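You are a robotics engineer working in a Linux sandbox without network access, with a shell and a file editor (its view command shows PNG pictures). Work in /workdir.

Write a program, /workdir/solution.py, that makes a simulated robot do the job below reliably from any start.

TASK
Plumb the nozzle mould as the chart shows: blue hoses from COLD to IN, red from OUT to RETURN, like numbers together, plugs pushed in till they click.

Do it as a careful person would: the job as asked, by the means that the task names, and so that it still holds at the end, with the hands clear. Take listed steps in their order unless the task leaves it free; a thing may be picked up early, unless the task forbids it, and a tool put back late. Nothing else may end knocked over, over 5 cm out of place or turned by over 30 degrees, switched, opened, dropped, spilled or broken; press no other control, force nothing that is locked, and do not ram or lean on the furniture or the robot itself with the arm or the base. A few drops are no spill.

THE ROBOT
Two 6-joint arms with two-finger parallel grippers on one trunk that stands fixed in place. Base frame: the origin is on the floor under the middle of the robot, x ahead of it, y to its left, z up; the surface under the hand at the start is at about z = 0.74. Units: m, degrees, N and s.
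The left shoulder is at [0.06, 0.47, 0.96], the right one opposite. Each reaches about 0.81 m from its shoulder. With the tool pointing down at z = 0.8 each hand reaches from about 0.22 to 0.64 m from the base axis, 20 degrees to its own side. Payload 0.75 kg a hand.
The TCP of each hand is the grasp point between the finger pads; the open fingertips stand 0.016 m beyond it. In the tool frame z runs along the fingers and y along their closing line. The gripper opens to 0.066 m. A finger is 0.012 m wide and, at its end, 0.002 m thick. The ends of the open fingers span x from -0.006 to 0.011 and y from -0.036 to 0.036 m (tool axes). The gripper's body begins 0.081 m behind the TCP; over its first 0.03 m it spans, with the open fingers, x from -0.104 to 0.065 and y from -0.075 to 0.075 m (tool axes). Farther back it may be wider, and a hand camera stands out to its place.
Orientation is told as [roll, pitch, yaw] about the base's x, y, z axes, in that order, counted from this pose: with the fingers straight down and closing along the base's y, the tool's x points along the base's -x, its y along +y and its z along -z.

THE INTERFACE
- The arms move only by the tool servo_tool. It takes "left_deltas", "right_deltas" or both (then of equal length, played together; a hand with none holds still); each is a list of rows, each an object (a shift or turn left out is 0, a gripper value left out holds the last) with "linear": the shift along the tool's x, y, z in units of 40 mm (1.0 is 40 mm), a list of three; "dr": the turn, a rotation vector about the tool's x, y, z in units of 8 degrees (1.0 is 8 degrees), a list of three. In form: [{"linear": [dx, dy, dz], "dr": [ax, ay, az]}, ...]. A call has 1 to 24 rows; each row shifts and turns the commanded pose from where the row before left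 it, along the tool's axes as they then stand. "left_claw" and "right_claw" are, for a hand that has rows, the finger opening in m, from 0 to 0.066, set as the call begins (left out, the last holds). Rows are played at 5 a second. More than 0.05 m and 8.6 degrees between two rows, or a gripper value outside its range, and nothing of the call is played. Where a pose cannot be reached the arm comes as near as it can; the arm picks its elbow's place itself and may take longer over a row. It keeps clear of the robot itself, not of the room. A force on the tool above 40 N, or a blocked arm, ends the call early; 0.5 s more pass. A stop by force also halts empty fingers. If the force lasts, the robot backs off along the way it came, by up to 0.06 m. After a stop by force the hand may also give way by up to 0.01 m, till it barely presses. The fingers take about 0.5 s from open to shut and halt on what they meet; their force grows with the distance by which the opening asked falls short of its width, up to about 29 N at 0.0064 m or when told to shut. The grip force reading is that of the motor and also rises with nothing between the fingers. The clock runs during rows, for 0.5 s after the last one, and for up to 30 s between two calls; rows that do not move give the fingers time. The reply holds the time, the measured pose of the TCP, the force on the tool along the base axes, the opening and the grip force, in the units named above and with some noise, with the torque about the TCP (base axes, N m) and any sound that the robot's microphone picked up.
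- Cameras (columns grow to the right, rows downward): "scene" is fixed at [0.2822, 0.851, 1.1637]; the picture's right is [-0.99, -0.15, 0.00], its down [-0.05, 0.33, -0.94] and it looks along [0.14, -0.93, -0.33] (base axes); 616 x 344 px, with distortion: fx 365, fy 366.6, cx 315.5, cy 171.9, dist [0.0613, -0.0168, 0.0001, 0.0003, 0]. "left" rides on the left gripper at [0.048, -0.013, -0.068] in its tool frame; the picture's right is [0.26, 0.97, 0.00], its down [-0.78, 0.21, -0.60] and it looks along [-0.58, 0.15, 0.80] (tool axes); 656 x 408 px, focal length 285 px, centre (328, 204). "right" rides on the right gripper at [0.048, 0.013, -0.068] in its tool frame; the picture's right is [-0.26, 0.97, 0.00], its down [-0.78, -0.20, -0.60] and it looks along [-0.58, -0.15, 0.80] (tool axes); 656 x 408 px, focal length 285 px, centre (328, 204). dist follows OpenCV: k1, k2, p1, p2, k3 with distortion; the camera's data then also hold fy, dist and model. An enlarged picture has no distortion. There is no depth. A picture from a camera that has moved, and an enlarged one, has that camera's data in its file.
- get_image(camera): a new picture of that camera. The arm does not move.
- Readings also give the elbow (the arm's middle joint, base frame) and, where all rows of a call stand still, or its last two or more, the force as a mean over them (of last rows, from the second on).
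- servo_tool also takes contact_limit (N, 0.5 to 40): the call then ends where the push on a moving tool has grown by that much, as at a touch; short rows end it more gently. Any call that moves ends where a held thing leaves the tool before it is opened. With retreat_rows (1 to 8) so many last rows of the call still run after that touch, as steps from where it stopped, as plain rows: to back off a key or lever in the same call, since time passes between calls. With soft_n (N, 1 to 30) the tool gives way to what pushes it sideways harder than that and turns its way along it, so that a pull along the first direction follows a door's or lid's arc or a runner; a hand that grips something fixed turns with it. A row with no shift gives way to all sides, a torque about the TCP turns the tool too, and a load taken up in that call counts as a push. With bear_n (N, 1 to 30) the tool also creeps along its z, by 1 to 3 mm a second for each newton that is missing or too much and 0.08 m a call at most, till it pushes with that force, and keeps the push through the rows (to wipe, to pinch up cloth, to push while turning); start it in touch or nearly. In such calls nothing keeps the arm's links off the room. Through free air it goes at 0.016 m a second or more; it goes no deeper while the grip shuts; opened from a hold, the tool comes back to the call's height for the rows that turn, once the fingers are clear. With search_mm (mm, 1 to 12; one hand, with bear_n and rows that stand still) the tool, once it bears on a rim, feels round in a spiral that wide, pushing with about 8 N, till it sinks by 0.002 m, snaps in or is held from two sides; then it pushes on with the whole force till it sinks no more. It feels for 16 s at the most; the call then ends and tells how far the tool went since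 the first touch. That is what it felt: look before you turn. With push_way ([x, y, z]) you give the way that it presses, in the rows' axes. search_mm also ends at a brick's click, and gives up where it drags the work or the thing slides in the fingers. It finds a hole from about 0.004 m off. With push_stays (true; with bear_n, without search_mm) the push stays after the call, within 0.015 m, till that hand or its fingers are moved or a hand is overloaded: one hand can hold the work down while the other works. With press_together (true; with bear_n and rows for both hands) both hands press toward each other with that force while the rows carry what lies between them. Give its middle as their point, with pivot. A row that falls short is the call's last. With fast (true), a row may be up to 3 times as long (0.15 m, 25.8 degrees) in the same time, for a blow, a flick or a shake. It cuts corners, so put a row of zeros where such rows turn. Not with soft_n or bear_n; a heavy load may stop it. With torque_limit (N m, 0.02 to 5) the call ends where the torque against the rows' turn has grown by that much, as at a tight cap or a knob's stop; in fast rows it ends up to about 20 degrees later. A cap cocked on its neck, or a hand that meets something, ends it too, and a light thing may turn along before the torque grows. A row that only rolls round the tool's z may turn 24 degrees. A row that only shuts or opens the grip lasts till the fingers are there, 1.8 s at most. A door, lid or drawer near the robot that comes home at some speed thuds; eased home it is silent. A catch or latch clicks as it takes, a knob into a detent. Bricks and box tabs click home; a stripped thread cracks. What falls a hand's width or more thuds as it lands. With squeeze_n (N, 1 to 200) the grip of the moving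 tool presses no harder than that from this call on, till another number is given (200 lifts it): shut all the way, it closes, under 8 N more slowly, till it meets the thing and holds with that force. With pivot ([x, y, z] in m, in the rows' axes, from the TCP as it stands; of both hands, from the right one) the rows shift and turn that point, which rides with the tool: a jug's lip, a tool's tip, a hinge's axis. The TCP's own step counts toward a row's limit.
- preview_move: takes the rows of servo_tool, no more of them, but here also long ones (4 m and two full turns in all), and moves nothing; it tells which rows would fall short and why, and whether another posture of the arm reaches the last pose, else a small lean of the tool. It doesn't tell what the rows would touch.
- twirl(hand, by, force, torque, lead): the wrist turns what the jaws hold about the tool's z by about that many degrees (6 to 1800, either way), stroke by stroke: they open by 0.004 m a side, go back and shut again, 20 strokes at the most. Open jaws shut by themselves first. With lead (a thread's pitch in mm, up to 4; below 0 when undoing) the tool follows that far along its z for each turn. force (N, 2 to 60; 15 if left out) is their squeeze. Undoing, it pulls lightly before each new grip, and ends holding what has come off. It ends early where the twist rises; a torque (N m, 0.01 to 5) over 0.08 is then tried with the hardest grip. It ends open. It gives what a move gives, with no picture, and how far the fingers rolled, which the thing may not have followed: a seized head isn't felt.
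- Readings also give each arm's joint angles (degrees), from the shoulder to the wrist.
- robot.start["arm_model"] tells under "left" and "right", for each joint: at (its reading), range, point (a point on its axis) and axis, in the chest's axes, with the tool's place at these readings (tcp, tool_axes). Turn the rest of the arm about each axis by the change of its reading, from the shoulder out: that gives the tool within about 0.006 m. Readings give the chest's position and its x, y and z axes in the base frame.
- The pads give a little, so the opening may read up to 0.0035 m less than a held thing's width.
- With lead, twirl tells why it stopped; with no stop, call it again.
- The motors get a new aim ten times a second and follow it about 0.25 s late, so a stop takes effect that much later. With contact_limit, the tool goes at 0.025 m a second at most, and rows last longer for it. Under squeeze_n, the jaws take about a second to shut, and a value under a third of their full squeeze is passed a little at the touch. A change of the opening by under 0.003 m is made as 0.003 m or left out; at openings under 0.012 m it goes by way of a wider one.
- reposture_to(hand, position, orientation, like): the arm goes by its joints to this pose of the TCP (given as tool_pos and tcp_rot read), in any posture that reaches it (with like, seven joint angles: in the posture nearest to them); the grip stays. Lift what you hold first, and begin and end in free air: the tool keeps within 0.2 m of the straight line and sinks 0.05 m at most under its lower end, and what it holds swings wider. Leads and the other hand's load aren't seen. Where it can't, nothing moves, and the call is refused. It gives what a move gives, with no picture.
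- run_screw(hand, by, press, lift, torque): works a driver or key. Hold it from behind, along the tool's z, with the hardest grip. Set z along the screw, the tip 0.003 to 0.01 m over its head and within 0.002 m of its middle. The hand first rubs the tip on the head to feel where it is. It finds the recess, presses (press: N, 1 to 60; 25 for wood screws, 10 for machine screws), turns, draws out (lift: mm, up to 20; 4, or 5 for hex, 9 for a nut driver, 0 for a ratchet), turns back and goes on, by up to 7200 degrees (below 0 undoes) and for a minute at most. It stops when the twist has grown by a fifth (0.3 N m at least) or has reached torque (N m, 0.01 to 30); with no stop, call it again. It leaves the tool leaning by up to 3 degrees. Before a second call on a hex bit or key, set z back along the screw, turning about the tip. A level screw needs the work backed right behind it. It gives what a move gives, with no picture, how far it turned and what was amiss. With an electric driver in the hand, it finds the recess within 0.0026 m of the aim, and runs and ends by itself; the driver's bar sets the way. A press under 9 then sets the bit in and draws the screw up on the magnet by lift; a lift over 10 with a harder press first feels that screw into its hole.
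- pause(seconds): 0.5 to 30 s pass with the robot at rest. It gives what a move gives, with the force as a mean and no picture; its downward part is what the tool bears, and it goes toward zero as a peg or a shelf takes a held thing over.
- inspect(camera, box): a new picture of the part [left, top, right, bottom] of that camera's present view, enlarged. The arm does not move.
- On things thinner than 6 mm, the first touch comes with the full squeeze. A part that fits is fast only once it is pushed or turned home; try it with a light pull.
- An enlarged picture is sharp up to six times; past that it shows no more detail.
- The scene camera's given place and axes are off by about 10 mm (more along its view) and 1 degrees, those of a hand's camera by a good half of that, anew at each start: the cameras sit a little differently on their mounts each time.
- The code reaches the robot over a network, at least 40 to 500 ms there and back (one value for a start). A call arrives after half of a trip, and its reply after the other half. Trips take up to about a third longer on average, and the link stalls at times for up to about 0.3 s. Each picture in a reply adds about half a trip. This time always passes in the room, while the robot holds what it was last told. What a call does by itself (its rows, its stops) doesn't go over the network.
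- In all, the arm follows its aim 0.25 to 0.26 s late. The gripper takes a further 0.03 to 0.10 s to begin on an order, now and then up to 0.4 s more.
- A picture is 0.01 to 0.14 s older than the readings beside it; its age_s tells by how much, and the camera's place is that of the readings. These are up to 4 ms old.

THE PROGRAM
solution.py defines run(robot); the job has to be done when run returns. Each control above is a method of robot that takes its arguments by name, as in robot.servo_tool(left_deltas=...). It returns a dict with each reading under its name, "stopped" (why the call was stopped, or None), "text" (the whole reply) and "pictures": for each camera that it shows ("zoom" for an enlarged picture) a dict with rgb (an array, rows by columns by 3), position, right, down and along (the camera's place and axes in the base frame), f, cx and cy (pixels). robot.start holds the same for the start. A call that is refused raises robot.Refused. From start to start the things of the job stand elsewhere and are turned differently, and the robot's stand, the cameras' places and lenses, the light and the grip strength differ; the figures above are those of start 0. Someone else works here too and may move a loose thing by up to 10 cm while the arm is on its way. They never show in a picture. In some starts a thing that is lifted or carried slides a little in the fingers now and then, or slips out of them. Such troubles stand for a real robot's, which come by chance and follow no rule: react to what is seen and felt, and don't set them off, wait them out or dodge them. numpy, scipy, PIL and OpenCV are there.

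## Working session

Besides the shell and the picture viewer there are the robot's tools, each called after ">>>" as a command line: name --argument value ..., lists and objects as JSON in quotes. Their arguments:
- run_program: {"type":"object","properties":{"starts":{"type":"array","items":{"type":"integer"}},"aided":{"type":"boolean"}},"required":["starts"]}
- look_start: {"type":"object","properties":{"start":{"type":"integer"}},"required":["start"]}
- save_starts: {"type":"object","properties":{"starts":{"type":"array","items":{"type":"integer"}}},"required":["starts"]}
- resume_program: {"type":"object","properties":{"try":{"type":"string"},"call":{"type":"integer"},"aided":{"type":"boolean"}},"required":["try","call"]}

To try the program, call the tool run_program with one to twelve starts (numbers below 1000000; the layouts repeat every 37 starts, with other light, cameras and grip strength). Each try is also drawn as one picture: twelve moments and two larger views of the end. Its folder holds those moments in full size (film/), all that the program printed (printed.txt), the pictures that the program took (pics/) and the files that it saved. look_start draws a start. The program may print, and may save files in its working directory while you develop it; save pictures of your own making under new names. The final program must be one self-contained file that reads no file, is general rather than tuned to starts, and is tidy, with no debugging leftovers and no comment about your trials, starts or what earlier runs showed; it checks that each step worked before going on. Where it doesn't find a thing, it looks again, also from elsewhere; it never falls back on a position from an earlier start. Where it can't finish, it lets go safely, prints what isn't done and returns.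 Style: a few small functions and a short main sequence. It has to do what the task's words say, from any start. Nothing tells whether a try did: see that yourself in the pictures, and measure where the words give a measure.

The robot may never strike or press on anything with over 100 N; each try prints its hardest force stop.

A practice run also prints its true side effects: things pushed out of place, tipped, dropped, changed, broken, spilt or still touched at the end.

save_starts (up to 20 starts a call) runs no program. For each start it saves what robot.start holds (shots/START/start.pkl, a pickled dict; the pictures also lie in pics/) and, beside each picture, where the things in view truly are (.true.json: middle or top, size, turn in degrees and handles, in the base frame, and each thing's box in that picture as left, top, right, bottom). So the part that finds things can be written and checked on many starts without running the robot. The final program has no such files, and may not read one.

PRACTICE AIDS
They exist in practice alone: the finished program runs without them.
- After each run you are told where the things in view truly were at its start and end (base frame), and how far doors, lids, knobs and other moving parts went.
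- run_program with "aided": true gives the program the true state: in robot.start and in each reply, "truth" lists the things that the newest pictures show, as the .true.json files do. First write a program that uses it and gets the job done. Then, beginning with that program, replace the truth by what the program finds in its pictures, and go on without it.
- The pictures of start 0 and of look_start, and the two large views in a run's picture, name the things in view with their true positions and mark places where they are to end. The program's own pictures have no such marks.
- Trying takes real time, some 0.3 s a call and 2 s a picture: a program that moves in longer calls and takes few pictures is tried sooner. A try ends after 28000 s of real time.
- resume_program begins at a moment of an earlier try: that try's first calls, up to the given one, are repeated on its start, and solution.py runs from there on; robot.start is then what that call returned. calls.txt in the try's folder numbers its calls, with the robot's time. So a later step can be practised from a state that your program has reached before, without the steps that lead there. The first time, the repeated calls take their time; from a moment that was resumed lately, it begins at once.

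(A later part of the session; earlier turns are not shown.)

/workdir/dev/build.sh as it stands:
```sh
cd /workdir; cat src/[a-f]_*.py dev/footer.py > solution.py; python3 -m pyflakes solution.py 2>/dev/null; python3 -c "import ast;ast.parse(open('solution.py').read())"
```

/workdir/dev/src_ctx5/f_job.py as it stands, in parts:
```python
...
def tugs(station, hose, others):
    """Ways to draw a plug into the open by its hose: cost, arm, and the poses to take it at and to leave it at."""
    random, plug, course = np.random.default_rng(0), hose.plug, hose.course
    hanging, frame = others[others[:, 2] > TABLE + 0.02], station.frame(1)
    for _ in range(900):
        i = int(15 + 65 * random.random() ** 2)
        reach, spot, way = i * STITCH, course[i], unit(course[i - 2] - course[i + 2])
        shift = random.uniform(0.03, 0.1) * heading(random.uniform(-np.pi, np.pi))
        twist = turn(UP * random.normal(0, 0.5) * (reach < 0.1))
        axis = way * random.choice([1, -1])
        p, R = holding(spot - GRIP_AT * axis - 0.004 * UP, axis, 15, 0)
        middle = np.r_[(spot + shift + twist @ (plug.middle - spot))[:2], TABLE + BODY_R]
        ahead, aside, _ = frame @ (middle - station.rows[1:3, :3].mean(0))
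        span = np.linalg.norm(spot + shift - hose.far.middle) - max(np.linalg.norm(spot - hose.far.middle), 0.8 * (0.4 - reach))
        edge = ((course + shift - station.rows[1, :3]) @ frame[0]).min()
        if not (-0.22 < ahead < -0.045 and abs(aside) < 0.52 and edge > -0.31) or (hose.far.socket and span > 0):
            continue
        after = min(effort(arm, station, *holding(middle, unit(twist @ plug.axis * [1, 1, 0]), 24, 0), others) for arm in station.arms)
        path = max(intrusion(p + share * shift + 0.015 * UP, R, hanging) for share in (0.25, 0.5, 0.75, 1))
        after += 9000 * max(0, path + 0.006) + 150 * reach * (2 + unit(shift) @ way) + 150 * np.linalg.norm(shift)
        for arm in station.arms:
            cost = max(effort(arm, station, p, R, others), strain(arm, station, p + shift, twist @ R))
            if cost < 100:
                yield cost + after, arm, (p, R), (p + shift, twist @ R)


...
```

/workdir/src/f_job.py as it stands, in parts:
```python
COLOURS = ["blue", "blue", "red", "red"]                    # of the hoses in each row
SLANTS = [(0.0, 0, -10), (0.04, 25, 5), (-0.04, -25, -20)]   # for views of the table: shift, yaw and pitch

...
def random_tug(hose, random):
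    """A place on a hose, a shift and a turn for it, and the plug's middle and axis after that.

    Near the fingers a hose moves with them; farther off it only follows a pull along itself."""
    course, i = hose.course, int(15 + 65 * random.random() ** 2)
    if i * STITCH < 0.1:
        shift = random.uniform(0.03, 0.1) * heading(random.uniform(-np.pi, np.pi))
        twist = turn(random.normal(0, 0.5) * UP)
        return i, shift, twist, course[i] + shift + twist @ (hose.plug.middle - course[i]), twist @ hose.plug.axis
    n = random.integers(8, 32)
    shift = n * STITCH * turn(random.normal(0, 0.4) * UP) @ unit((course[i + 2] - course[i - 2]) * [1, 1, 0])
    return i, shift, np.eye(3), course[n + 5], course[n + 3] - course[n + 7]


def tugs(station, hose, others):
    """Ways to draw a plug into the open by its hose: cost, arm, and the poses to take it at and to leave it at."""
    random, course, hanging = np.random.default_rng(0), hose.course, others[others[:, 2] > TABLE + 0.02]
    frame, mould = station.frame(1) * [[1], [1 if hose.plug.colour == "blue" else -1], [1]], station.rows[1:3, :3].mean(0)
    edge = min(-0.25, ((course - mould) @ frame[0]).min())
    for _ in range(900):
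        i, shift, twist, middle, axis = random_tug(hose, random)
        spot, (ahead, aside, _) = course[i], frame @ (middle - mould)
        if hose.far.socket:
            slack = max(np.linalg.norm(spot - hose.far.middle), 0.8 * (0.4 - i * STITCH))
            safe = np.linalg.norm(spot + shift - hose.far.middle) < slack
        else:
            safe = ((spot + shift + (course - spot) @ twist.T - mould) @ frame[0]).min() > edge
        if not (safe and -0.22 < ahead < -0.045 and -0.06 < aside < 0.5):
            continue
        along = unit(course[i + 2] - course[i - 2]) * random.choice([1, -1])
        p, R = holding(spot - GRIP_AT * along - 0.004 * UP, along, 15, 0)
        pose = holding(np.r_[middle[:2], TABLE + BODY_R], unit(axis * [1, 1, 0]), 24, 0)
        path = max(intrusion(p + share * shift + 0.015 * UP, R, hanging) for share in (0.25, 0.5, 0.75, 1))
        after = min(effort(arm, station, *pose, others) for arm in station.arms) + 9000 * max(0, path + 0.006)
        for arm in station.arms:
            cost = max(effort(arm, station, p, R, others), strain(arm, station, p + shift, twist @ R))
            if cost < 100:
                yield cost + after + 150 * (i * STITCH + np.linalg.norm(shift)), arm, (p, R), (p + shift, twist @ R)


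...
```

View /workdir/view/a.png

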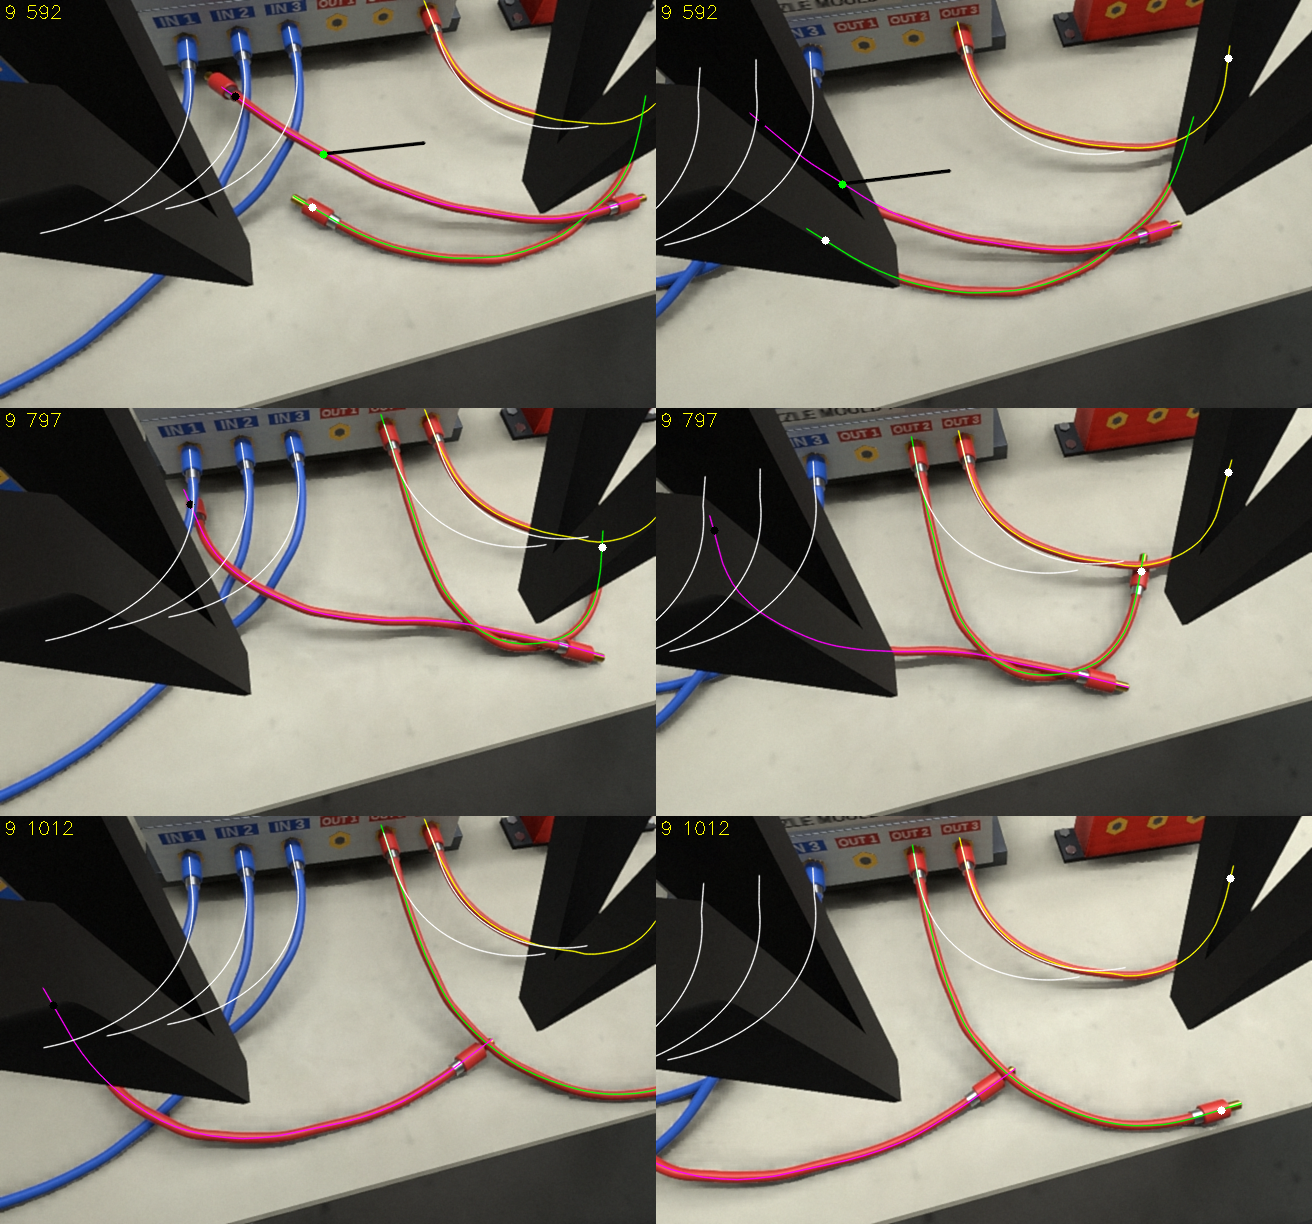

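```bash
cd /workdir; python3 - <<'E'
def sub(f,a,b):
    s=open(f).read(); assert s.count(a)==1,(f,a,s.count(a)); open(f,'w').write(s.replace(a,b))
sub('src/f_job.py','and -0.06 < aside < 0.5):','and abs(aside) < 0.5):')
sub('src/f_job.py','''+ 9000 * max(0, path + 0.006)
''','''+ 9000 * max(0, path + 0.006)
        after += 1000 * max(0, -aside) + 150 * (i * STITCH + np.linalg.norm(shift))
''')
sub('src/f_job.py','yield cost + after + 150 * (i * STITCH + np.linalg.norm(shift)), arm','yield cost + after, arm')
sub('src/f_job.py','random.integers(8, 32)','random.integers(8, 38)')
sub('src/f_job.py','(-0.04, -25, -20)]','(-0.08, -25, -20)]')
E
cd dev; python3 t20.py 29 9 0 797 1012 2>&1 | cut -c1-200; sh build.sh
```

```text
   scan red 5 [(141, [(0, 2), (1, 3), (4, 4)]), (183, [(0, 2), (1, 1), (3, 3), (4, 4)])]
     [525. -32. 748.] hidden (2, 0) burial 0 doubt 0 under False intr 23 None
    tug 54 185 right [ 361. -218.  759.] [   4. -148.    0.] [0. 0. 0.]
    tug 54 228 right [ 385. -134.  760.] [  34. -144.    0.] [0. 0. 0.]
   times 5.5 0.1 0.8
   scan red 5 [(125, [(0, 2), (1, 3), (4, 4)]), (173, [(0, 0), (1, 3), (2, 2), (4, 4)])]
     [449.  80. 750.] hidden (2, 0) burial 0 doubt 0 under False intr -2 (38, 'right', (20, 14, 0))
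    tug 147 215 right [343.   9. 758.] [  25. -121.    0.] [0. 0. 0.]
    tug 147 222 right [324. -17. 758.] [  23. -126.    0.] [0. 0. 0.]
   times 3.7 0.1 2.3
```

>>> run_program --starts '[9,11,14,17,18,19,20,21]' --aided true

```text
start 9: the program ran to its end; ended at 1134 s after 647 calls; force stops 0; side effects: none; picture: runs/032_start9/film.png
truly, at the start (base frame, m): blue hose middle [0.245, 0.004, 0.743]; blue hose plug middle [0.299, 0.18, 0.748], turned -45.0 degrees; blue hose plug middle [0.34, -0.145, 0.748], turned -111.0 degrees; blue hose middle [0.455, 0.15, 0.745]; blue hose plug middle [0.58, 0.29, 0.748], turned -70.0 degrees; blue hose plug middle [0.453, -0.038, 0.748], turned -152.0 degrees; blue hose middle [0.45, 0.055, 0.75]; blue hose plug middle [0.505, 0.236, 0.748], turned -46.0 degrees; blue hose plug middle [0.524, -0.115, 0.748], turned -128.0 degrees; red hose middle [0.466, -0.498, 0.745]; red hose plug middle [0.47, -0.31, 0.748], turned -30.0 degrees; red hose plug middle [0.585, -0.642, 0.748], turned -112.0 degrees; red hose middle [0.271, -0.277, 0.747]; red hose plug middle [0.313, -0.093, 0.748], turned -41.0 degrees; red hose plug middle [0.358, -0.444, 0.748], turned -125.0 degrees; red hose middle [0.339, -0.306, 0.745]
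truly, at the end (base frame, m): blue hose middle [0.453, 0.031, 0.783]; blue hose plug middle [0.545, 0.155, 0.79], turned -91.0 degrees; blue hose plug middle [0.545, -0.093, 0.79], turned -90.0 degrees; blue hose middle [0.454, 0.077, 0.773]; blue hose plug middle [0.544, 0.2, 0.79], turned -91.0 degrees; blue hose plug middle [0.544, -0.047, 0.79], turned -92.0 degrees; blue hose middle [0.454, -0.016, 0.781]; blue hose plug middle [0.545, 0.11, 0.79], turned -90.0 degrees; blue hose plug middle [0.545, -0.137, 0.79], turned -90.0 degrees; red hose middle [0.454, -0.396, 0.78]; red hose plug middle [0.545, -0.273, 0.79], turned -90.0 degrees; red hose plug middle [0.545, -0.52, 0.79], turned -90.0 degrees; red hose middle [0.453, -0.351, 0.783]; red hose plug middle [0.545, -0.228, 0.79], turned -90.0 degrees; red hose plug middle [0.545, -0.475, 0.79], turned -90.0 degrees; red hose middle [0.454, -0.307, 0.775]
calls 973 real 1028 cpu 217

start 11: the program ran to its end; ended at 1010 s after 547 calls; force stops 1, the hardest at 40 N; side effects: none; picture: runs/032_start11/film.png
truly, at the start (base frame, m): blue hose middle [0.431, 0.175, 0.748]; blue hose plug middle [0.47, 0.356, 0.748], turned -43.0 degrees; blue hose plug middle [0.524, 0.012, 0.748], turned -124.0 degrees; blue hose middle [0.297, 0.174, 0.745]; blue hose plug middle [0.402, 0.329, 0.748], turned -62.0 degrees; blue hose plug middle [0.321, -0.012, 0.748], turned -144.0 degrees; blue hose middle [0.431, 0.179, 0.745]; blue hose plug middle [0.523, 0.344, 0.748], turned -56.0 degrees; blue hose plug middle [0.474, -0.001, 0.748], turned -135.0 degrees; red hose middle [0.265, -0.246, 0.744]; red hose plug middle [0.363, -0.086, 0.748], turned -60.0 degrees; red hose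 plug middle [0.296, -0.431, 0.748], turned -142.0 degrees; red hose middle [0.439, -0.368, 0.745]; red hose plug middle [0.501, -0.192, 0.748], turned -48.0 degrees; red hose plug middle [0.508, -0.543, 0.748], turned -130.0 degrees; red hose middle [0.389, -0.303, 0.747]
truly, at the end (base frame, m): blue hose middle [0.453, 0.177, 0.778]; blue hose plug middle [0.545, 0.3, 0.79], turned -90.0 degrees; blue hose plug middle [0.545, 0.053, 0.79], turned -91.0 degrees; blue hose middle [0.452, 0.132, 0.782]; blue hose plug middle [0.545, 0.255, 0.79], turned -90.0 degrees; blue hose plug middle [0.545, 0.008, 0.79], turned -91.0 degrees; blue hose middle [0.454, 0.087, 0.774]; blue hose plug middle [0.545, 0.21, 0.79], turned -91.0 degrees; blue hose plug middle [0.544, -0.037, 0.79], turned -92.0 degrees; red hose middle [0.452, -0.206, 0.783]; red hose plug middle [0.545, -0.083, 0.79], turned -89.0 degrees; red hose plug middle [0.544, -0.33, 0.79], turned -90.0 degrees; red hose middle [0.454, -0.296, 0.776]; red hose plug middle [0.545, -0.173, 0.79], turned -90.0 degrees; red hose plug middle [0.545, -0.42, 0.79], turned -90.0 degrees; red hose middle [0.453, -0.251, 0.78]
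calls 833 real 853 cpu 134

start 14: the program ran to its end; ended at 1044 s after 588 calls; force stops 0; side effects: none; picture: runs/032_start14/film.png
truly, at the start (base frame, m): blue hose middle [0.421, 0.171, 0.754]; blue hose plug middle [0.453, 0.355, 0.748], turned -38.0 degrees; blue hose plug middle [0.517, 0.009, 0.748], turned -120.0 degrees; blue hose middle [0.354, 0.113, 0.745]; blue hose plug middle [0.417, 0.29, 0.748], turned -48.0 degrees; blue hose plug middle [0.423, -0.061, 0.748], turned -130.0 degrees; blue hose middle [0.448, 0.12, 0.745]; blue hose plug middle [0.51, 0.297, 0.748], turned -48.0 degrees; red hose middle [0.448, -0.402, 0.745]; red hose plug middle [0.517, -0.229, 0.748], turned -50.0 degrees; red hose plug middle [0.515, -0.575, 0.748], turned -129.0 degrees; red hose middle [0.37, -0.335, 0.745]; red hose plug middle [0.436, -0.159, 0.748], turned -49.0 degrees; red hose plug middle [0.436, -0.511, 0.748], turned -131.0 degrees; red hose middle [0.431, -0.318, 0.748]; red hose plug middle [0.484, -0.137, 0.748], turned -44.0 degrees
truly, at the end (base frame, m): blue hose middle [0.453, 0.129, 0.79]; blue hose plug middle [0.545, 0.25, 0.79], turned -91.0 degrees; blue hose plug middle [0.544, 0.003, 0.79], turned -91.0 degrees; blue hose middle [0.452, 0.036, 0.781]; blue hose plug middle [0.544, 0.16, 0.79], turned -90.0 degrees; blue hose plug middle [0.545, -0.087, 0.79], turned -90.0 degrees; blue hose middle [0.454, 0.081, 0.778]; blue hose plug middle [0.545, 0.205, 0.79], turned -90.0 degrees; blue hose plug middle [0.545, -0.043, 0.79], turned -90.0 degrees; red hose middle [0.454, -0.346, 0.777]; red hose plug middle [0.545, -0.223, 0.79], turned -89.0 degrees; red hose plug middle [0.545,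 -0.47, 0.79], turned -90.0 degrees; red hose middle [0.453, -0.257, 0.784]; red hose plug middle [0.545, -0.133, 0.79], turned -90.0 degrees; red hose plug middle [0.545, -0.38, 0.79], turned -90.0 degrees; red hose middle [0.453, -0.302, 0.78]
calls 898 real 953 cpu 161

start 17: the program ran to its end; ended at 1257 s after 642 calls; force stops 0; side effects: none; picture: runs/032_start17/film.png
truly, at the start (base frame, m): blue hose middle [0.231, -0.017, 0.739]; blue hose plug middle [0.292, 0.16, 0.748], turned -48.0 degrees; blue hose plug middle [0.301, -0.19, 0.748], turned -129.0 degrees; blue hose middle [0.454, 0.144, 0.745]; blue hose plug middle [0.524, 0.318, 0.748], turned -50.0 degrees; blue hose plug middle [0.516, -0.033, 0.748], turned -132.0 degrees; blue hose middle [0.388, 0.037, 0.747]; blue hose plug middle [0.46, 0.208, 0.748], turned -55.0 degrees; blue hose plug middle [0.451, -0.139, 0.748], turned -132.0 degrees; red hose middle [0.424, -0.494, 0.748]; red hose plug middle [0.513, -0.338, 0.748], turned -61.0 degrees; red hose plug middle [0.487, -0.661, 0.748], turned -125.0 degrees; red hose middle [0.343, -0.385, 0.745]; red hose plug middle [0.418, -0.21, 0.748], turned -51.0 degrees; red hose plug middle [0.387, -0.571, 0.748], turned -142.0 degrees; red hose middle [0.432, -0.361, 0.745]
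truly, at the end (base frame, m): blue hose middle [0.453, -0.014, 0.782]; blue hose plug middle [0.545, 0.11, 0.79], turned -90.0 degrees; blue hose plug middle [0.545, -0.138, 0.79], turned -90.0 degrees; blue hose middle [0.453, 0.077, 0.775]; blue hose plug middle [0.544, 0.2, 0.79], turned -91.0 degrees; blue hose plug middle [0.544, -0.047, 0.79], turned -92.0 degrees; blue hose middle [0.453, 0.031, 0.779]; blue hose plug middle [0.545, 0.155, 0.79], turned -91.0 degrees; blue hose plug middle [0.545, -0.093, 0.79], turned -90.0 degrees; red hose middle [0.453, -0.351, 0.779]; red hose plug middle [0.545, -0.228, 0.79], turned -89.0 degrees; red hose plug middle [0.544, -0.475, 0.79], turned -90.0 degrees; red hose middle [0.452, -0.307, 0.782]; red hose plug middle [0.545, -0.183, 0.79], turned -89.0 degrees; red hose plug middle [0.544, -0.43, 0.79], turned -90.0 degrees; red hose middle [0.454, -0.396, 0.776]
calls 1004 real 1055 cpu 146

start 18: the program ran to its end; ended at 1174 s after 664 calls; force stops 0; side effects: none; picture: runs/032_start18/film.png
truly, at the start (base frame, m): blue hose middle [0.342, 0.172, 0.748]; blue hose plug middle [0.372, 0.355, 0.748], turned -39.0 degrees; blue hose plug middle [0.443, 0.013, 0.748], turned -120.0 degrees; blue hose middle [0.298, 0.116, 0.747]; blue hose plug middle [0.367, 0.29, 0.748], turned -51.0 degrees; blue hose plug middle [0.364, -0.059, 0.748], turned -132.0 degrees; blue hose middle [0.391, 0.103, 0.745]; blue hose plug middle [0.456, 0.278, 0.748], turned -49.0 degrees; blue hose plug middle [0.458, -0.072, 0.748], turned -130.0 degrees; red hose middle [0.291, -0.265, 0.747]; red hose plug middle [0.291, -0.081, 0.748], turned -31.0 degrees; red hose plug middle [0.419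, -0.402, 0.748], turned -109.0 degrees; red hose middle [0.261, -0.239, 0.748]; red hose plug middle [0.393, -0.12, 0.748], turned -82.0 degrees; red hose plug middle [0.275, -0.416, 0.748], turned -141.0 degrees; red hose middle [0.367, -0.344, 0.745]
truly, at the end (base frame, m): blue hose middle [0.403, 0.126, 0.778]; blue hose plug middle [0.494, 0.25, 0.79], turned -90.0 degrees; blue hose plug middle [0.495, 0.003, 0.79], turned -91.0 degrees; blue hose middle [0.403, 0.036, 0.782]; blue hose plug middle [0.494, 0.16, 0.79], turned -90.0 degrees; blue hose plug middle [0.495, -0.088, 0.79], turned -90.0 degrees; blue hose middle [0.404, 0.081, 0.774]; blue hose plug middle [0.495, 0.205, 0.79], turned -90.0 degrees; blue hose plug middle [0.495, -0.043, 0.79], turned -90.0 degrees; red hose middle [0.403, -0.257, 0.781]; red hose plug middle [0.495, -0.133, 0.79], turned -90.0 degrees; red hose plug middle [0.495, -0.38, 0.79], turned -90.0 degrees; red hose middle [0.402, -0.301, 0.785]; red hose plug middle [0.495, -0.178, 0.79], turned -90.0 degrees; red hose plug middle [0.495, -0.425, 0.79], turned -90.0 degrees; red hose middle [0.403, -0.346, 0.778]
calls 1018 real 1022 cpu 141

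start 19: the program ran to its end; ended at 1110 s after 564 calls; force stops 0; side effects: none; picture: runs/032_start19/film.png
truly, at the start (base frame, m): blue hose middle [0.382, 0.172, 0.752]; blue hose plug middle [0.452, 0.347, 0.748], turned -50.0 degrees; blue hose plug middle [0.444, -0.004, 0.748], turned -132.0 degrees; blue hose middle [0.311, 0.117, 0.745]; blue hose plug middle [0.385, 0.29, 0.748], turned -52.0 degrees; blue hose plug middle [0.369, -0.061, 0.748], turned -134.0 degrees; blue hose middle [0.39, 0.087, 0.745]; blue hose plug middle [0.444, 0.267, 0.748], turned -45.0 degrees; blue hose plug middle [0.468, -0.083, 0.748], turned -127.0 degrees; red hose middle [0.327, -0.39, 0.747]; red hose plug middle [0.434, -0.238, 0.748], turned -66.0 degrees; red hose plug middle [0.348, -0.576, 0.748], turned -144.0 degrees; red hose middle [0.235, -0.272, 0.746]; red hose plug middle [0.281, -0.093, 0.748], turned -43.0 degrees; red hose plug middle [0.329, -0.429, 0.748], turned -117.0 degrees; red hose middle [0.403, -0.332, 0.745]
truly, at the end (base frame, m): blue hose middle [0.403, 0.125, 0.782]; blue hose plug middle [0.495, 0.25, 0.79], turned -91.0 degrees; blue hose plug middle [0.495, 0.003, 0.79], turned -91.0 degrees; blue hose middle [0.403, 0.037, 0.783]; blue hose plug middle [0.495, 0.16, 0.79], turned -91.0 degrees; blue hose middle [0.404, 0.08, 0.776]; blue hose plug middle [0.495, 0.205, 0.79], turned -90.0 degrees; blue hose plug middle [0.495, -0.043, 0.79], turned -89.0 degrees; red hose middle [0.404, -0.347, 0.776]; red hose plug middle [0.495, -0.223, 0.79], turned -89.0 degrees; red hose plug middle [0.495, -0.47, 0.79], turned -89.0 degrees; red hose middle [0.403, -0.302, 0.781]; red hose plug middle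 [0.495, -0.178, 0.79], turned -90.0 degrees; red hose plug middle [0.495, -0.425, 0.79], turned -89.0 degrees; red hose middle [0.405, -0.257, 0.773]; red hose plug middle [0.495, -0.133, 0.79], turned -89.0 degrees
calls 857 real 918 cpu 141

start 20: the program ran to its end; ended at 1351 s after 625 calls; force stops 1, the hardest at 40 N; side effects: none; picture: runs/032_start20/film.png
truly, at the start (base frame, m): blue hose middle [0.227, 0.089, 0.737]; blue hose plug middle [0.294, 0.264, 0.748], turned -50.0 degrees; blue hose plug middle [0.29, -0.087, 0.748], turned -132.0 degrees; blue hose middle [0.345, 0.15, 0.745]; blue hose plug middle [0.403, 0.329, 0.748], turned -46.0 degrees; blue hose plug middle [0.419, -0.022, 0.748], turned -128.0 degrees; blue hose middle [0.404, 0.207, 0.746]; blue hose plug middle [0.46, 0.389, 0.748], turned -46.0 degrees; blue hose plug middle [0.478, 0.039, 0.748], turned -128.0 degrees; red hose middle [0.276, -0.239, 0.745]; red hose plug middle [0.361, -0.072, 0.748], turned -56.0 degrees; red hose plug middle [0.321, -0.421, 0.748], turned -138.0 degrees; red hose middle [0.347, -0.314, 0.745]; red hose plug middle [0.401, -0.134, 0.748], turned -45.0 degrees; red hose plug middle [0.425, -0.485, 0.748], turned -127.0 degrees; red hose middle [0.428, -0.262, 0.745]
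truly, at the end (base frame, m): blue hose middle [0.452, 0.086, 0.783]; blue hose plug middle [0.544, 0.21, 0.79], turned -90.0 degrees; blue hose plug middle [0.544, -0.038, 0.79], turned -90.0 degrees; blue hose middle [0.453, 0.131, 0.78]; blue hose plug middle [0.545, 0.255, 0.79], turned -90.0 degrees; blue hose plug middle [0.545, 0.007, 0.79], turned -90.0 degrees; blue hose middle [0.454, 0.172, 0.779]; blue hose plug middle [0.545, 0.3, 0.79], turned -90.0 degrees; blue hose plug middle [0.545, 0.053, 0.79], turned -91.0 degrees; red hose middle [0.453, -0.251, 0.783]; red hose plug middle [0.545, -0.128, 0.79], turned -90.0 degrees; red hose plug middle [0.545, -0.375, 0.79], turned -90.0 degrees; red hose middle [0.453, -0.206, 0.779]; red hose plug middle [0.545, -0.083, 0.79], turned -90.0 degrees; red hose plug middle [0.545, -0.33, 0.79], turned -90.0 degrees; red hose middle [0.454, -0.296, 0.775]
calls 964 real 1069 cpu 154

start 21: the program ran to its end; ended at 1266 s after 667 calls; force stops 0; side effects: none; picture: runs/032_start21/film.png
truly, at the start (base frame, m): blue hose middle [0.247, 0.044, 0.744]; blue hose plug middle [0.311, 0.221, 0.748], turned -48.0 degrees; blue hose plug middle [0.316, -0.13, 0.748], turned -130.0 degrees; blue hose middle [0.39, 0.147, 0.748]; blue hose plug middle [0.441, 0.315, 0.748], turned -54.0 degrees; blue hose plug middle [0.493, 0.0, 0.748], turned -113.0 degrees; blue hose middle [0.409, 0.011, 0.745]; blue hose plug middle [0.456, 0.19, 0.748], turned -44.0 degrees; blue hose plug middle [0.496, -0.155, 0.748], turned -125.0 degrees; red hose middle [0.396, -0.464, 0.748]; red hose plug middle [0.509, -0.313, 0.748], turned -64.0 degrees; red hose plug middle [0.408, -0.651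, 0.748], turned -147.0 degrees; red hose middle [0.33, -0.392, 0.747]; red hose plug middle [0.405, -0.222, 0.748], turned -52.0 degrees; red hose plug middle [0.394, -0.564, 0.748], turned -128.0 degrees; red hose middle [0.41, -0.424, 0.745]
truly, at the end (base frame, m): blue hose middle [0.453, -0.014, 0.783]; blue hose plug middle [0.545, 0.11, 0.79], turned -90.0 degrees; blue hose plug middle [0.544, -0.138, 0.79], turned -90.0 degrees; blue hose middle [0.453, 0.075, 0.779]; blue hose plug middle [0.545, 0.2, 0.79], turned -90.0 degrees; blue hose plug middle [0.545, -0.048, 0.79], turned -89.0 degrees; blue hose middle [0.454, 0.03, 0.775]; blue hose plug middle [0.545, 0.155, 0.79], turned -90.0 degrees; blue hose plug middle [0.545, -0.093, 0.79], turned -90.0 degrees; red hose middle [0.453, -0.396, 0.779]; red hose plug middle [0.545, -0.273, 0.79], turned -90.0 degrees; red hose plug middle [0.545, -0.52, 0.79], turned -91.0 degrees; red hose middle [0.453, -0.304, 0.783]; red hose plug middle [0.545, -0.182, 0.79], turned -91.0 degrees; red hose plug middle [0.545, -0.43, 0.79], turned -90.0 degrees; red hose middle [0.454, -0.352, 0.775]
calls 991 real 1040 cpu 167
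```

```bash
cd /workdir; python3 dev/sumr.py 32; grep -h -i "force\|blocked" runs/032_start{11,20}/notes.txt | cut -c1-160
```

```text
9 : <70 b5 m66> 22 <171 b5 m62> [212 21 e1 f18 R home] <304 b5 m67> 12 20 10 11' 02 00 01 30 31 32
11 : 22 21 20 12 10 11 02 00 01 30 31 32
14 : 22 21 20 11 12 <425 b5 m50> 10 01' 02 00' 30 31 32
17 : 22 21 [247 11 e3 f21  home] 12 20 10 02 01 00 30' 31' [909 32 e4 f24  home]
18 : 11 12 22 21 10 20 02 01 00 30 31 [827 32 e4 f Rll None3] 32'
19 : 10 11 12' 20 22 21 01 00 02 30 31' 32
20 : 22 21' 10 11 12' 20 02 00 01 30' 31 32
21 : 11' 12 21 22 20 10 02 01 00 31 32 {830 TUG 185} p6.1 [857 30 e0 f g18 None3] {889 TUG 31} p5.7 {917 TUG 18} p5.7 30
382   push 24 -7 [16.1 -0.2  0.6] [-0.3  0.3] [9.7, -13.1, 1.6] snap the force on the tool pas
```

>>> run_program --starts '[22,23,24,25,26,27,28,29]' --aided true

```text
start 22: the program ran to its end; ended at 1218 s after 669 calls; force stops 0; side effects: none; picture: runs/033_start22/film.png
truly, at the start (base frame, m): blue hose middle [0.227, 0.045, 0.745]; blue hose plug middle [0.262, 0.229, 0.748], turned -39.0 degrees; blue hose plug middle [0.322, -0.116, 0.748], turned -121.0 degrees; blue hose middle [0.389, 0.127, 0.745]; blue hose plug middle [0.478, 0.292, 0.748], turned -58.0 degrees; blue hose plug middle [0.429, -0.057, 0.748], turned -138.0 degrees; blue hose middle [0.365, 0.054, 0.748]; blue hose plug middle [0.445, 0.218, 0.748], turned -57.0 degrees; blue hose plug middle [0.429, -0.118, 0.748], turned -130.0 degrees; red hose middle [0.223, -0.342, 0.745]; red hose plug middle [0.309, -0.176, 0.748], turned -56.0 degrees; red hose plug middle [0.268, -0.524, 0.748], turned -138.0 degrees; red hose middle [0.347, -0.438, 0.745]; red hose plug middle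 [0.428, -0.272, 0.748], turned -54.0 degrees; red hose plug middle [0.411, -0.607, 0.748], turned -125.0 degrees; red hose middle [0.351, -0.331, 0.748]
truly, at the end (base frame, m): blue hose middle [0.402, -0.014, 0.783]; blue hose plug middle [0.495, 0.11, 0.79], turned -90.0 degrees; blue hose plug middle [0.495, -0.138, 0.79], turned -90.0 degrees; blue hose middle [0.404, 0.077, 0.776]; blue hose plug middle [0.495, 0.2, 0.79], turned -91.0 degrees; blue hose plug middle [0.495, -0.048, 0.79], turned -90.0 degrees; blue hose middle [0.403, 0.031, 0.779]; blue hose plug middle [0.495, 0.155, 0.79], turned -90.0 degrees; blue hose plug middle [0.495, -0.093, 0.79], turned -90.0 degrees; red hose middle [0.403, -0.307, 0.781]; red hose plug middle [0.495, -0.183, 0.79], turned -89.0 degrees; red hose plug middle [0.495, -0.43, 0.79], turned -90.0 degrees; red hose middle [0.404, -0.395, 0.774]; red hose plug middle [0.495, -0.273, 0.79], turned -90.0 degrees; red hose plug middle [0.495, -0.52, 0.79], turned -89.0 degrees; red hose middle [0.403, -0.351, 0.778]
calls 1059 real 932 cpu 119

start 23: the program ran to its end; ended at 959 s after 566 calls; force stops 0; side effects: none; picture: runs/033_start23/film.png
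truly, at the start (base frame, m): blue hose middle [0.458, 0.257, 0.749]; blue hose plug middle [0.558, 0.412, 0.748], turned -61.0 degrees; blue hose plug middle [0.484, 0.069, 0.748], turned -143.0 degrees; blue hose middle [0.358, 0.167, 0.745]; blue hose plug middle [0.423, 0.343, 0.748], turned -49.0 degrees; blue hose plug middle [0.425, -0.008, 0.748], turned -131.0 degrees; blue hose middle [0.423, 0.169, 0.745]; blue hose plug middle [0.481, 0.347, 0.748], turned -46.0 degrees; blue hose plug middle [0.497, -0.004, 0.748], turned -128.0 degrees; red hose middle [0.443, -0.366, 0.753]; red hose plug middle [0.521, -0.195, 0.748], turned -53.0 degrees; red hose plug middle [0.494, -0.545, 0.748], turned -135.0 degrees; red hose middle [0.348, -0.288, 0.745]; red hose plug middle [0.398, -0.107, 0.748], turned -44.0 degrees; red hose plug middle [0.428, -0.457, 0.748], turned -126.0 degrees; red hose middle [0.431, -0.247, 0.745]
truly, at the end (base frame, m): blue hose middle [0.454, 0.179, 0.781]; blue hose plug middle [0.545, 0.3, 0.79], turned -90.0 degrees; blue hose plug middle [0.545, 0.053, 0.79], turned -91.0 degrees; blue hose middle [0.453, 0.086, 0.782]; blue hose plug middle [0.545, 0.21, 0.79], turned -90.0 degrees; blue hose plug middle [0.545, -0.038, 0.79], turned -90.0 degrees; blue hose middle [0.454, 0.132, 0.775]; blue hose plug middle [0.545, 0.255, 0.79], turned -91.0 degrees; blue hose plug middle [0.545, 0.008, 0.79], turned -92.0 degrees; red hose middle [0.454, -0.297, 0.783]; red hose plug middle [0.545, -0.173, 0.79], turned -90.0 degrees; red hose plug middle [0.545, -0.42, 0.79], turned -89.0 degrees; red hose middle [0.453, -0.207, 0.783]; red hose plug middle [0.545, -0.083, 0.79], turned -89.0 degrees; red hose plug middle [0.544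, -0.33, 0.79], turned -89.0 degrees; red hose middle [0.454, -0.251, 0.776]
calls 856 real 775 cpu 129

start 24: the program ran to its end; ended at 965 s after 587 calls; force stops 0; side effects: none; picture: runs/033_start24/film.png
truly, at the start (base frame, m): blue hose middle [0.387, 0.242, 0.751]; blue hose plug middle [0.48, 0.404, 0.748], turned -59.0 degrees; blue hose plug middle [0.421, 0.058, 0.748], turned -141.0 degrees; blue hose middle [0.295, 0.147, 0.745]; blue hose plug middle [0.347, 0.327, 0.748], turned -44.0 degrees; blue hose plug middle [0.375, -0.023, 0.748], turned -126.0 degrees; blue hose middle [0.363, 0.166, 0.745]; blue hose plug middle [0.408, 0.348, 0.748], turned -42.0 degrees; blue hose plug middle [0.449, 0.0, 0.748], turned -124.0 degrees; red hose middle [0.339, -0.287, 0.75]; red hose plug middle [0.486, -0.168, 0.748], turned -78.0 degrees; red hose plug middle [0.295, -0.471, 0.748], turned -166.0 degrees; red hose middle [0.32, -0.285, 0.745]; red hose plug middle [0.386, -0.109, 0.748], turned -49.0 degrees; red hose plug middle [0.386, -0.461, 0.748], turned -132.0 degrees; red hose middle [0.383, -0.267, 0.745]
truly, at the end (base frame, m): blue hose middle [0.404, 0.176, 0.779]; blue hose plug middle [0.495, 0.3, 0.789], turned -91.0 degrees; blue hose plug middle [0.495, 0.053, 0.79], turned -90.0 degrees; blue hose middle [0.403, 0.087, 0.783]; blue hose plug middle [0.494, 0.21, 0.79], turned -91.0 degrees; blue hose plug middle [0.495, -0.037, 0.79], turned -90.0 degrees; blue hose middle [0.403, 0.132, 0.78]; blue hose plug middle [0.495, 0.255, 0.79], turned -90.0 degrees; blue hose plug middle [0.495, 0.008, 0.79], turned -90.0 degrees; red hose middle [0.403, -0.296, 0.783]; red hose plug middle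 [0.495, -0.173, 0.79], turned -90.0 degrees; red hose plug middle [0.495, -0.42, 0.79], turned -90.0 degrees; red hose middle [0.403, -0.206, 0.778]; red hose plug middle [0.495, -0.083, 0.79], turned -89.0 degrees; red hose plug middle [0.495, -0.33, 0.79], turned -90.0 degrees; red hose middle [0.405, -0.252, 0.775]
calls 887 real 776 cpu 113

start 25: the program ran to its end; ended at 1030 s after 586 calls; force stops 0; side effects: none; picture: runs/033_start25/film.png
truly, at the start (base frame, m): blue hose middle [0.255, 0.1, 0.744]; blue hose plug middle [0.322, 0.275, 0.748], turned -50.0 degrees; blue hose plug middle [0.319, -0.076, 0.748], turned -132.0 degrees; blue hose middle [0.425, 0.211, 0.745]; blue hose plug middle [0.47, 0.392, 0.748], turned -44.0 degrees; blue hose plug middle [0.512, 0.044, 0.748], turned -126.0 degrees; blue hose middle [0.43, 0.116, 0.748]; blue hose plug middle [0.476, 0.299, 0.748], turned -41.0 degrees; blue hose plug middle [0.513, -0.051, 0.748], turned -124.0 degrees; red hose middle [0.313, -0.279, 0.745]; red hose plug middle [0.386, -0.106, 0.748], turned -51.0 degrees; red hose plug middle [0.371, -0.457, 0.748], turned -133.0 degrees; red hose middle [0.413, -0.334, 0.745]; red hose plug middle [0.51, -0.179, 0.748], turned -63.0 degrees; red hose plug middle [0.459, -0.511, 0.748], turned -134.0 degrees; red hose middle [0.43, -0.275, 0.748]
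truly, at the end (base frame, m): blue hose middle [0.452, 0.132, 0.783]; blue hose plug middle [0.545, 0.255, 0.79], turned -90.0 degrees; blue hose plug middle [0.545, 0.008, 0.79], turned -91.0 degrees; blue hose middle [0.454, 0.177, 0.775]; blue hose plug middle [0.545, 0.3, 0.79], turned -90.0 degrees; blue hose plug middle [0.544, 0.053, 0.79], turned -92.0 degrees; blue hose middle [0.453, 0.086, 0.779]; blue hose plug middle [0.545, 0.21, 0.79], turned -90.0 degrees; blue hose plug middle [0.545, -0.038, 0.79], turned -90.0 degrees; red hose middle [0.452, -0.207, 0.784]; red hose plug middle [0.545, -0.083, 0.79], turned -90.0 degrees; red hose plug middle [0.544, -0.33, 0.79], turned -90.0 degrees; red hose middle [0.453, -0.296, 0.777]; red hose plug middle [0.545, -0.173, 0.79], turned -90.0 degrees; red hose plug middle [0.544, -0.42, 0.79], turned -90.0 degrees; red hose middle [0.453, -0.251, 0.781]
calls 890 real 809 cpu 125

start 26: the program ran to its end; ended at 1094 s after 575 calls; force stops 0; side effects: none; picture: runs/033_start26/film.png
truly, at the start (base frame, m): blue hose middle [0.229, 0.06, 0.745]; blue hose plug middle [0.258, 0.245, 0.748], turned -37.0 degrees; blue hose plug middle [0.329, -0.099, 0.748], turned -119.0 degrees; blue hose middle [0.347, 0.186, 0.748]; blue hose plug middle [0.404, 0.362, 0.748], turned -48.0 degrees; blue hose plug middle [0.428, 0.019, 0.748], turned -125.0 degrees; blue hose middle [0.379, 0.138, 0.745]; blue hose plug middle [0.459, 0.308, 0.748], turned -55.0 degrees; blue hose plug middle [0.43, -0.042, 0.748], turned -135.0 degrees; red hose middle [0.23, -0.353, 0.745]; red hose plug middle [0.285, -0.173, 0.748], turned -46.0 degrees; red hose plug middle [0.306, -0.524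, 0.748], turned -128.0 degrees; red hose middle [0.406, -0.399, 0.751]; red hose plug middle [0.461, -0.22, 0.748], turned -46.0 degrees; red hose plug middle [0.481, -0.571, 0.748], turned -128.0 degrees; red hose middle [0.324, -0.276, 0.745]
truly, at the end (base frame, m): blue hose middle [0.403, 0.081, 0.782]; blue hose plug middle [0.495, 0.205, 0.79], turned -90.0 degrees; blue hose plug middle [0.495, -0.042, 0.79], turned -90.0 degrees; blue hose middle [0.403, 0.126, 0.778]; blue hose plug middle [0.495, 0.25, 0.79], turned -90.0 degrees; blue hose plug middle [0.495, 0.003, 0.79], turned -91.0 degrees; blue hose middle [0.405, 0.036, 0.774]; blue hose plug middle [0.495, 0.16, 0.79], turned -90.0 degrees; blue hose plug middle [0.495, -0.088, 0.79], turned -90.0 degrees; red hose middle [0.403, -0.256, 0.784]; red hose plug middle [0.495, -0.132, 0.79], turned -91.0 degrees; red hose plug middle [0.495, -0.38, 0.79], turned -90.0 degrees; red hose middle [0.403, -0.346, 0.783]; red hose plug middle [0.495, -0.223, 0.79], turned -90.0 degrees; red hose plug middle [0.495, -0.47, 0.79], turned -90.0 degrees; red hose middle [0.404, -0.301, 0.777]
calls 856 real 827 cpu 128

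start 27: the program ran to its end; ended at 1165 s after 583 calls; force stops 0; side effects: none; picture: runs/033_start27/film.png
truly, at the start (base frame, m): blue hose middle [0.273, 0.042, 0.745]; blue hose plug middle [0.304, 0.227, 0.748], turned -38.0 degrees; blue hose plug middle [0.371, -0.118, 0.748], turned -120.0 degrees; blue hose middle [0.415, 0.139, 0.745]; blue hose plug middle [0.455, 0.318, 0.748], turned -45.0 degrees; blue hose plug middle [0.508, -0.026, 0.748], turned -125.0 degrees; blue hose middle [0.423, 0.084, 0.748]; blue hose plug middle [0.491, 0.256, 0.748], turned -51.0 degrees; blue hose plug middle [0.495, -0.085, 0.748], turned -126.0 degrees; red hose middle [0.424, -0.404, 0.749]; red hose plug middle [0.519, -0.245, 0.748], turned -59.0 degrees; red hose plug middle [0.469, -0.581, 0.748], turned -133.0 degrees; red hose middle [0.395, -0.345, 0.748]; red hose plug middle [0.444, -0.171, 0.748], turned -49.0 degrees; red hose plug middle [0.491, -0.503, 0.748], turned -119.0 degrees; red hose middle [0.391, -0.384, 0.745]
truly, at the end (base frame, m): blue hose middle [0.453, -0.014, 0.782]; blue hose plug middle [0.545, 0.11, 0.79], turned -90.0 degrees; blue hose plug middle [0.545, -0.138, 0.79], turned -90.0 degrees; blue hose middle [0.454, 0.077, 0.775]; blue hose plug middle [0.545, 0.2, 0.79], turned -90.0 degrees; blue hose plug middle [0.544, -0.047, 0.79], turned -92.0 degrees; blue hose middle [0.453, 0.031, 0.779]; blue hose plug middle [0.545, 0.155, 0.79], turned -90.0 degrees; blue hose plug middle [0.545, -0.093, 0.79], turned -90.0 degrees; red hose middle [0.455, -0.396, 0.78]; red hose plug middle [0.545, -0.273, 0.79], turned -90.0 degrees; red hose plug middle [0.544, -0.52, 0.79], turned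 -89.0 degrees; red hose middle [0.454, -0.308, 0.78]; red hose plug middle [0.545, -0.183, 0.79], turned -89.0 degrees; red hose plug middle [0.545, -0.43, 0.79], turned -90.0 degrees; red hose middle [0.453, -0.351, 0.779]
calls 886 real 872 cpu 129

start 28: the program ran to its end; ended at 914 s after 552 calls; force stops 1, the hardest at 40 N; side effects: none; picture: runs/033_start28/film.png
truly, at the start (base frame, m): blue hose middle [0.355, 0.308, 0.745]; blue hose plug middle [0.345, 0.496, 0.748], turned -26.0 degrees; blue hose plug middle [0.482, 0.167, 0.748], turned -112.0 degrees; blue hose middle [0.349, 0.275, 0.748]; blue hose plug middle [0.428, 0.449, 0.748], turned -50.0 degrees; blue hose plug middle [0.394, 0.091, 0.748], turned -138.0 degrees; blue hose middle [0.424, 0.285, 0.748]; blue hose plug middle [0.469, 0.468, 0.748], turned -42.0 degrees; blue hose plug middle [0.508, 0.119, 0.749], turned -124.0 degrees; red hose middle [0.427, -0.227, 0.745]; red hose plug middle [0.532, -0.068, 0.748], turned -59.0 degrees; red hose plug middle [0.444, -0.415, 0.748], turned -146.0 degrees; red hose middle [0.266, -0.144, 0.745]; red hose plug middle [0.295, 0.042, 0.748], turned -37.0 degrees; red hose plug middle [0.367, -0.3, 0.748], turned -117.0 degrees; red hose middle [0.408, -0.202, 0.748]
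truly, at the end (base frame, m): blue hose middle [0.454, 0.276, 0.776]; blue hose plug middle [0.544, 0.4, 0.79], turned -90.0 degrees; blue hose plug middle [0.545, 0.152, 0.79], turned -90.0 degrees; blue hose middle [0.453, 0.231, 0.784]; blue hose plug middle [0.545, 0.355, 0.79], turned -90.0 degrees; blue hose plug middle [0.545, 0.107, 0.79], turned -90.0 degrees; blue hose middle [0.453, 0.185, 0.783]; blue hose plug middle [0.544, 0.31, 0.79], turned -90.0 degrees; blue hose plug middle [0.544, 0.063, 0.79], turned -91.0 degrees; red hose middle [0.454, -0.197, 0.775]; red hose plug middle [0.545, -0.073, 0.79], turned -89.0 degrees; red hose plug middle [0.545, -0.32, 0.79], turned -90.0 degrees; red hose middle [0.452, -0.151, 0.782]; red hose plug middle [0.545, -0.028, 0.79], turned -89.0 degrees; red hose plug middle [0.544, -0.275, 0.79], turned -89.0 degrees; red hose middle [0.453, -0.107, 0.779]
calls 841 real 766 cpu 114

start 29: the program ran to its end; ended at 1386 s after 628 calls; force stops 0; side effects: none; picture: runs/033_start29/film.png
truly, at the start (base frame, m): blue hose middle [0.446, 0.206, 0.748]; blue hose plug middle [0.502, 0.386, 0.748], turned -45.0 degrees; blue hose plug middle [0.516, 0.03, 0.748], turned -132.0 degrees; blue hose middle [0.347, 0.158, 0.745]; blue hose plug middle [0.407, 0.336, 0.748], turned -47.0 degrees; blue hose plug middle [0.418, -0.015, 0.748], turned -129.0 degrees; blue hose middle [0.431, 0.12, 0.745]; blue hose plug middle [0.475, 0.301, 0.748], turned -42.0 degrees; blue hose plug middle [0.52, -0.045, 0.748], turned -125.0 degrees; red hose middle [0.315, -0.283, 0.745]; red hose plug middle [0.383, -0.109, 0.748], turned -50.0 degrees; red hose plug middle [0.378, -0.46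, 0.748], turned -132.0 degrees; red hose middle [0.418, -0.337, 0.745]; red hose plug middle [0.491, -0.163, 0.748], turned -50.0 degrees; red hose plug middle [0.48, -0.509, 0.748], turned -128.0 degrees; red hose middle [0.408, -0.256, 0.748]
truly, at the end (base frame, m): blue hose middle [0.453, 0.176, 0.778]; blue hose plug middle [0.545, 0.3, 0.79], turned -90.0 degrees; blue hose plug middle [0.545, 0.053, 0.79], turned -91.0 degrees; blue hose middle [0.453, 0.086, 0.782]; blue hose plug middle [0.545, 0.21, 0.79], turned -90.0 degrees; blue hose plug middle [0.545, -0.038, 0.79], turned -90.0 degrees; blue hose middle [0.454, 0.132, 0.774]; blue hose plug middle [0.545, 0.255, 0.79], turned -90.0 degrees; blue hose plug middle [0.545, 0.008, 0.79], turned -92.0 degrees; red hose middle [0.452, -0.252, 0.784]; red hose plug middle [0.545, -0.128, 0.79], turned -89.0 degrees; red hose plug middle [0.545, -0.375, 0.79], turned -90.0 degrees; red hose middle [0.454, -0.296, 0.776]; red hose plug middle [0.545, -0.173, 0.79], turned -90.0 degrees; red hose plug middle [0.544, -0.42, 0.79], turned -89.0 degrees; red hose middle [0.453, -0.207, 0.779]
calls 949 real 979 cpu 158
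```

```bash
cd /workdir; python3 dev/sumr.py 33
```

```text
22 : 10 11 12' 22 21' 20 02 01 00 30 31 [831 32 e3 f lRlRllRl None3] 32
23 : 22 21 20 11 10 12 01 02 00 31 [727 30 e0 f  None3] 30 32
24 : 22' 10 <236 b6 m5> 21 <309 b6 m5> 20 <382 b6 m3> 11' 12 02 [587 01 e0 f  None3] 01 00 30 31 32
25 : 10 21 22 12 20' 11 02 01 00' 30 31 32
26 : 22 21 12 10 11 20 02 01 00 30 31 32
27 : 22 11 12 21 <394 r6 m10> 20 10 02 01 00 30 31 32
28 : 20 22 21 12 10 11 02 01 00 30 31 32
29 : 22 [164 21 e2 f  None3] 21 10 11 12 20 01 02 00' 30 31 32
```

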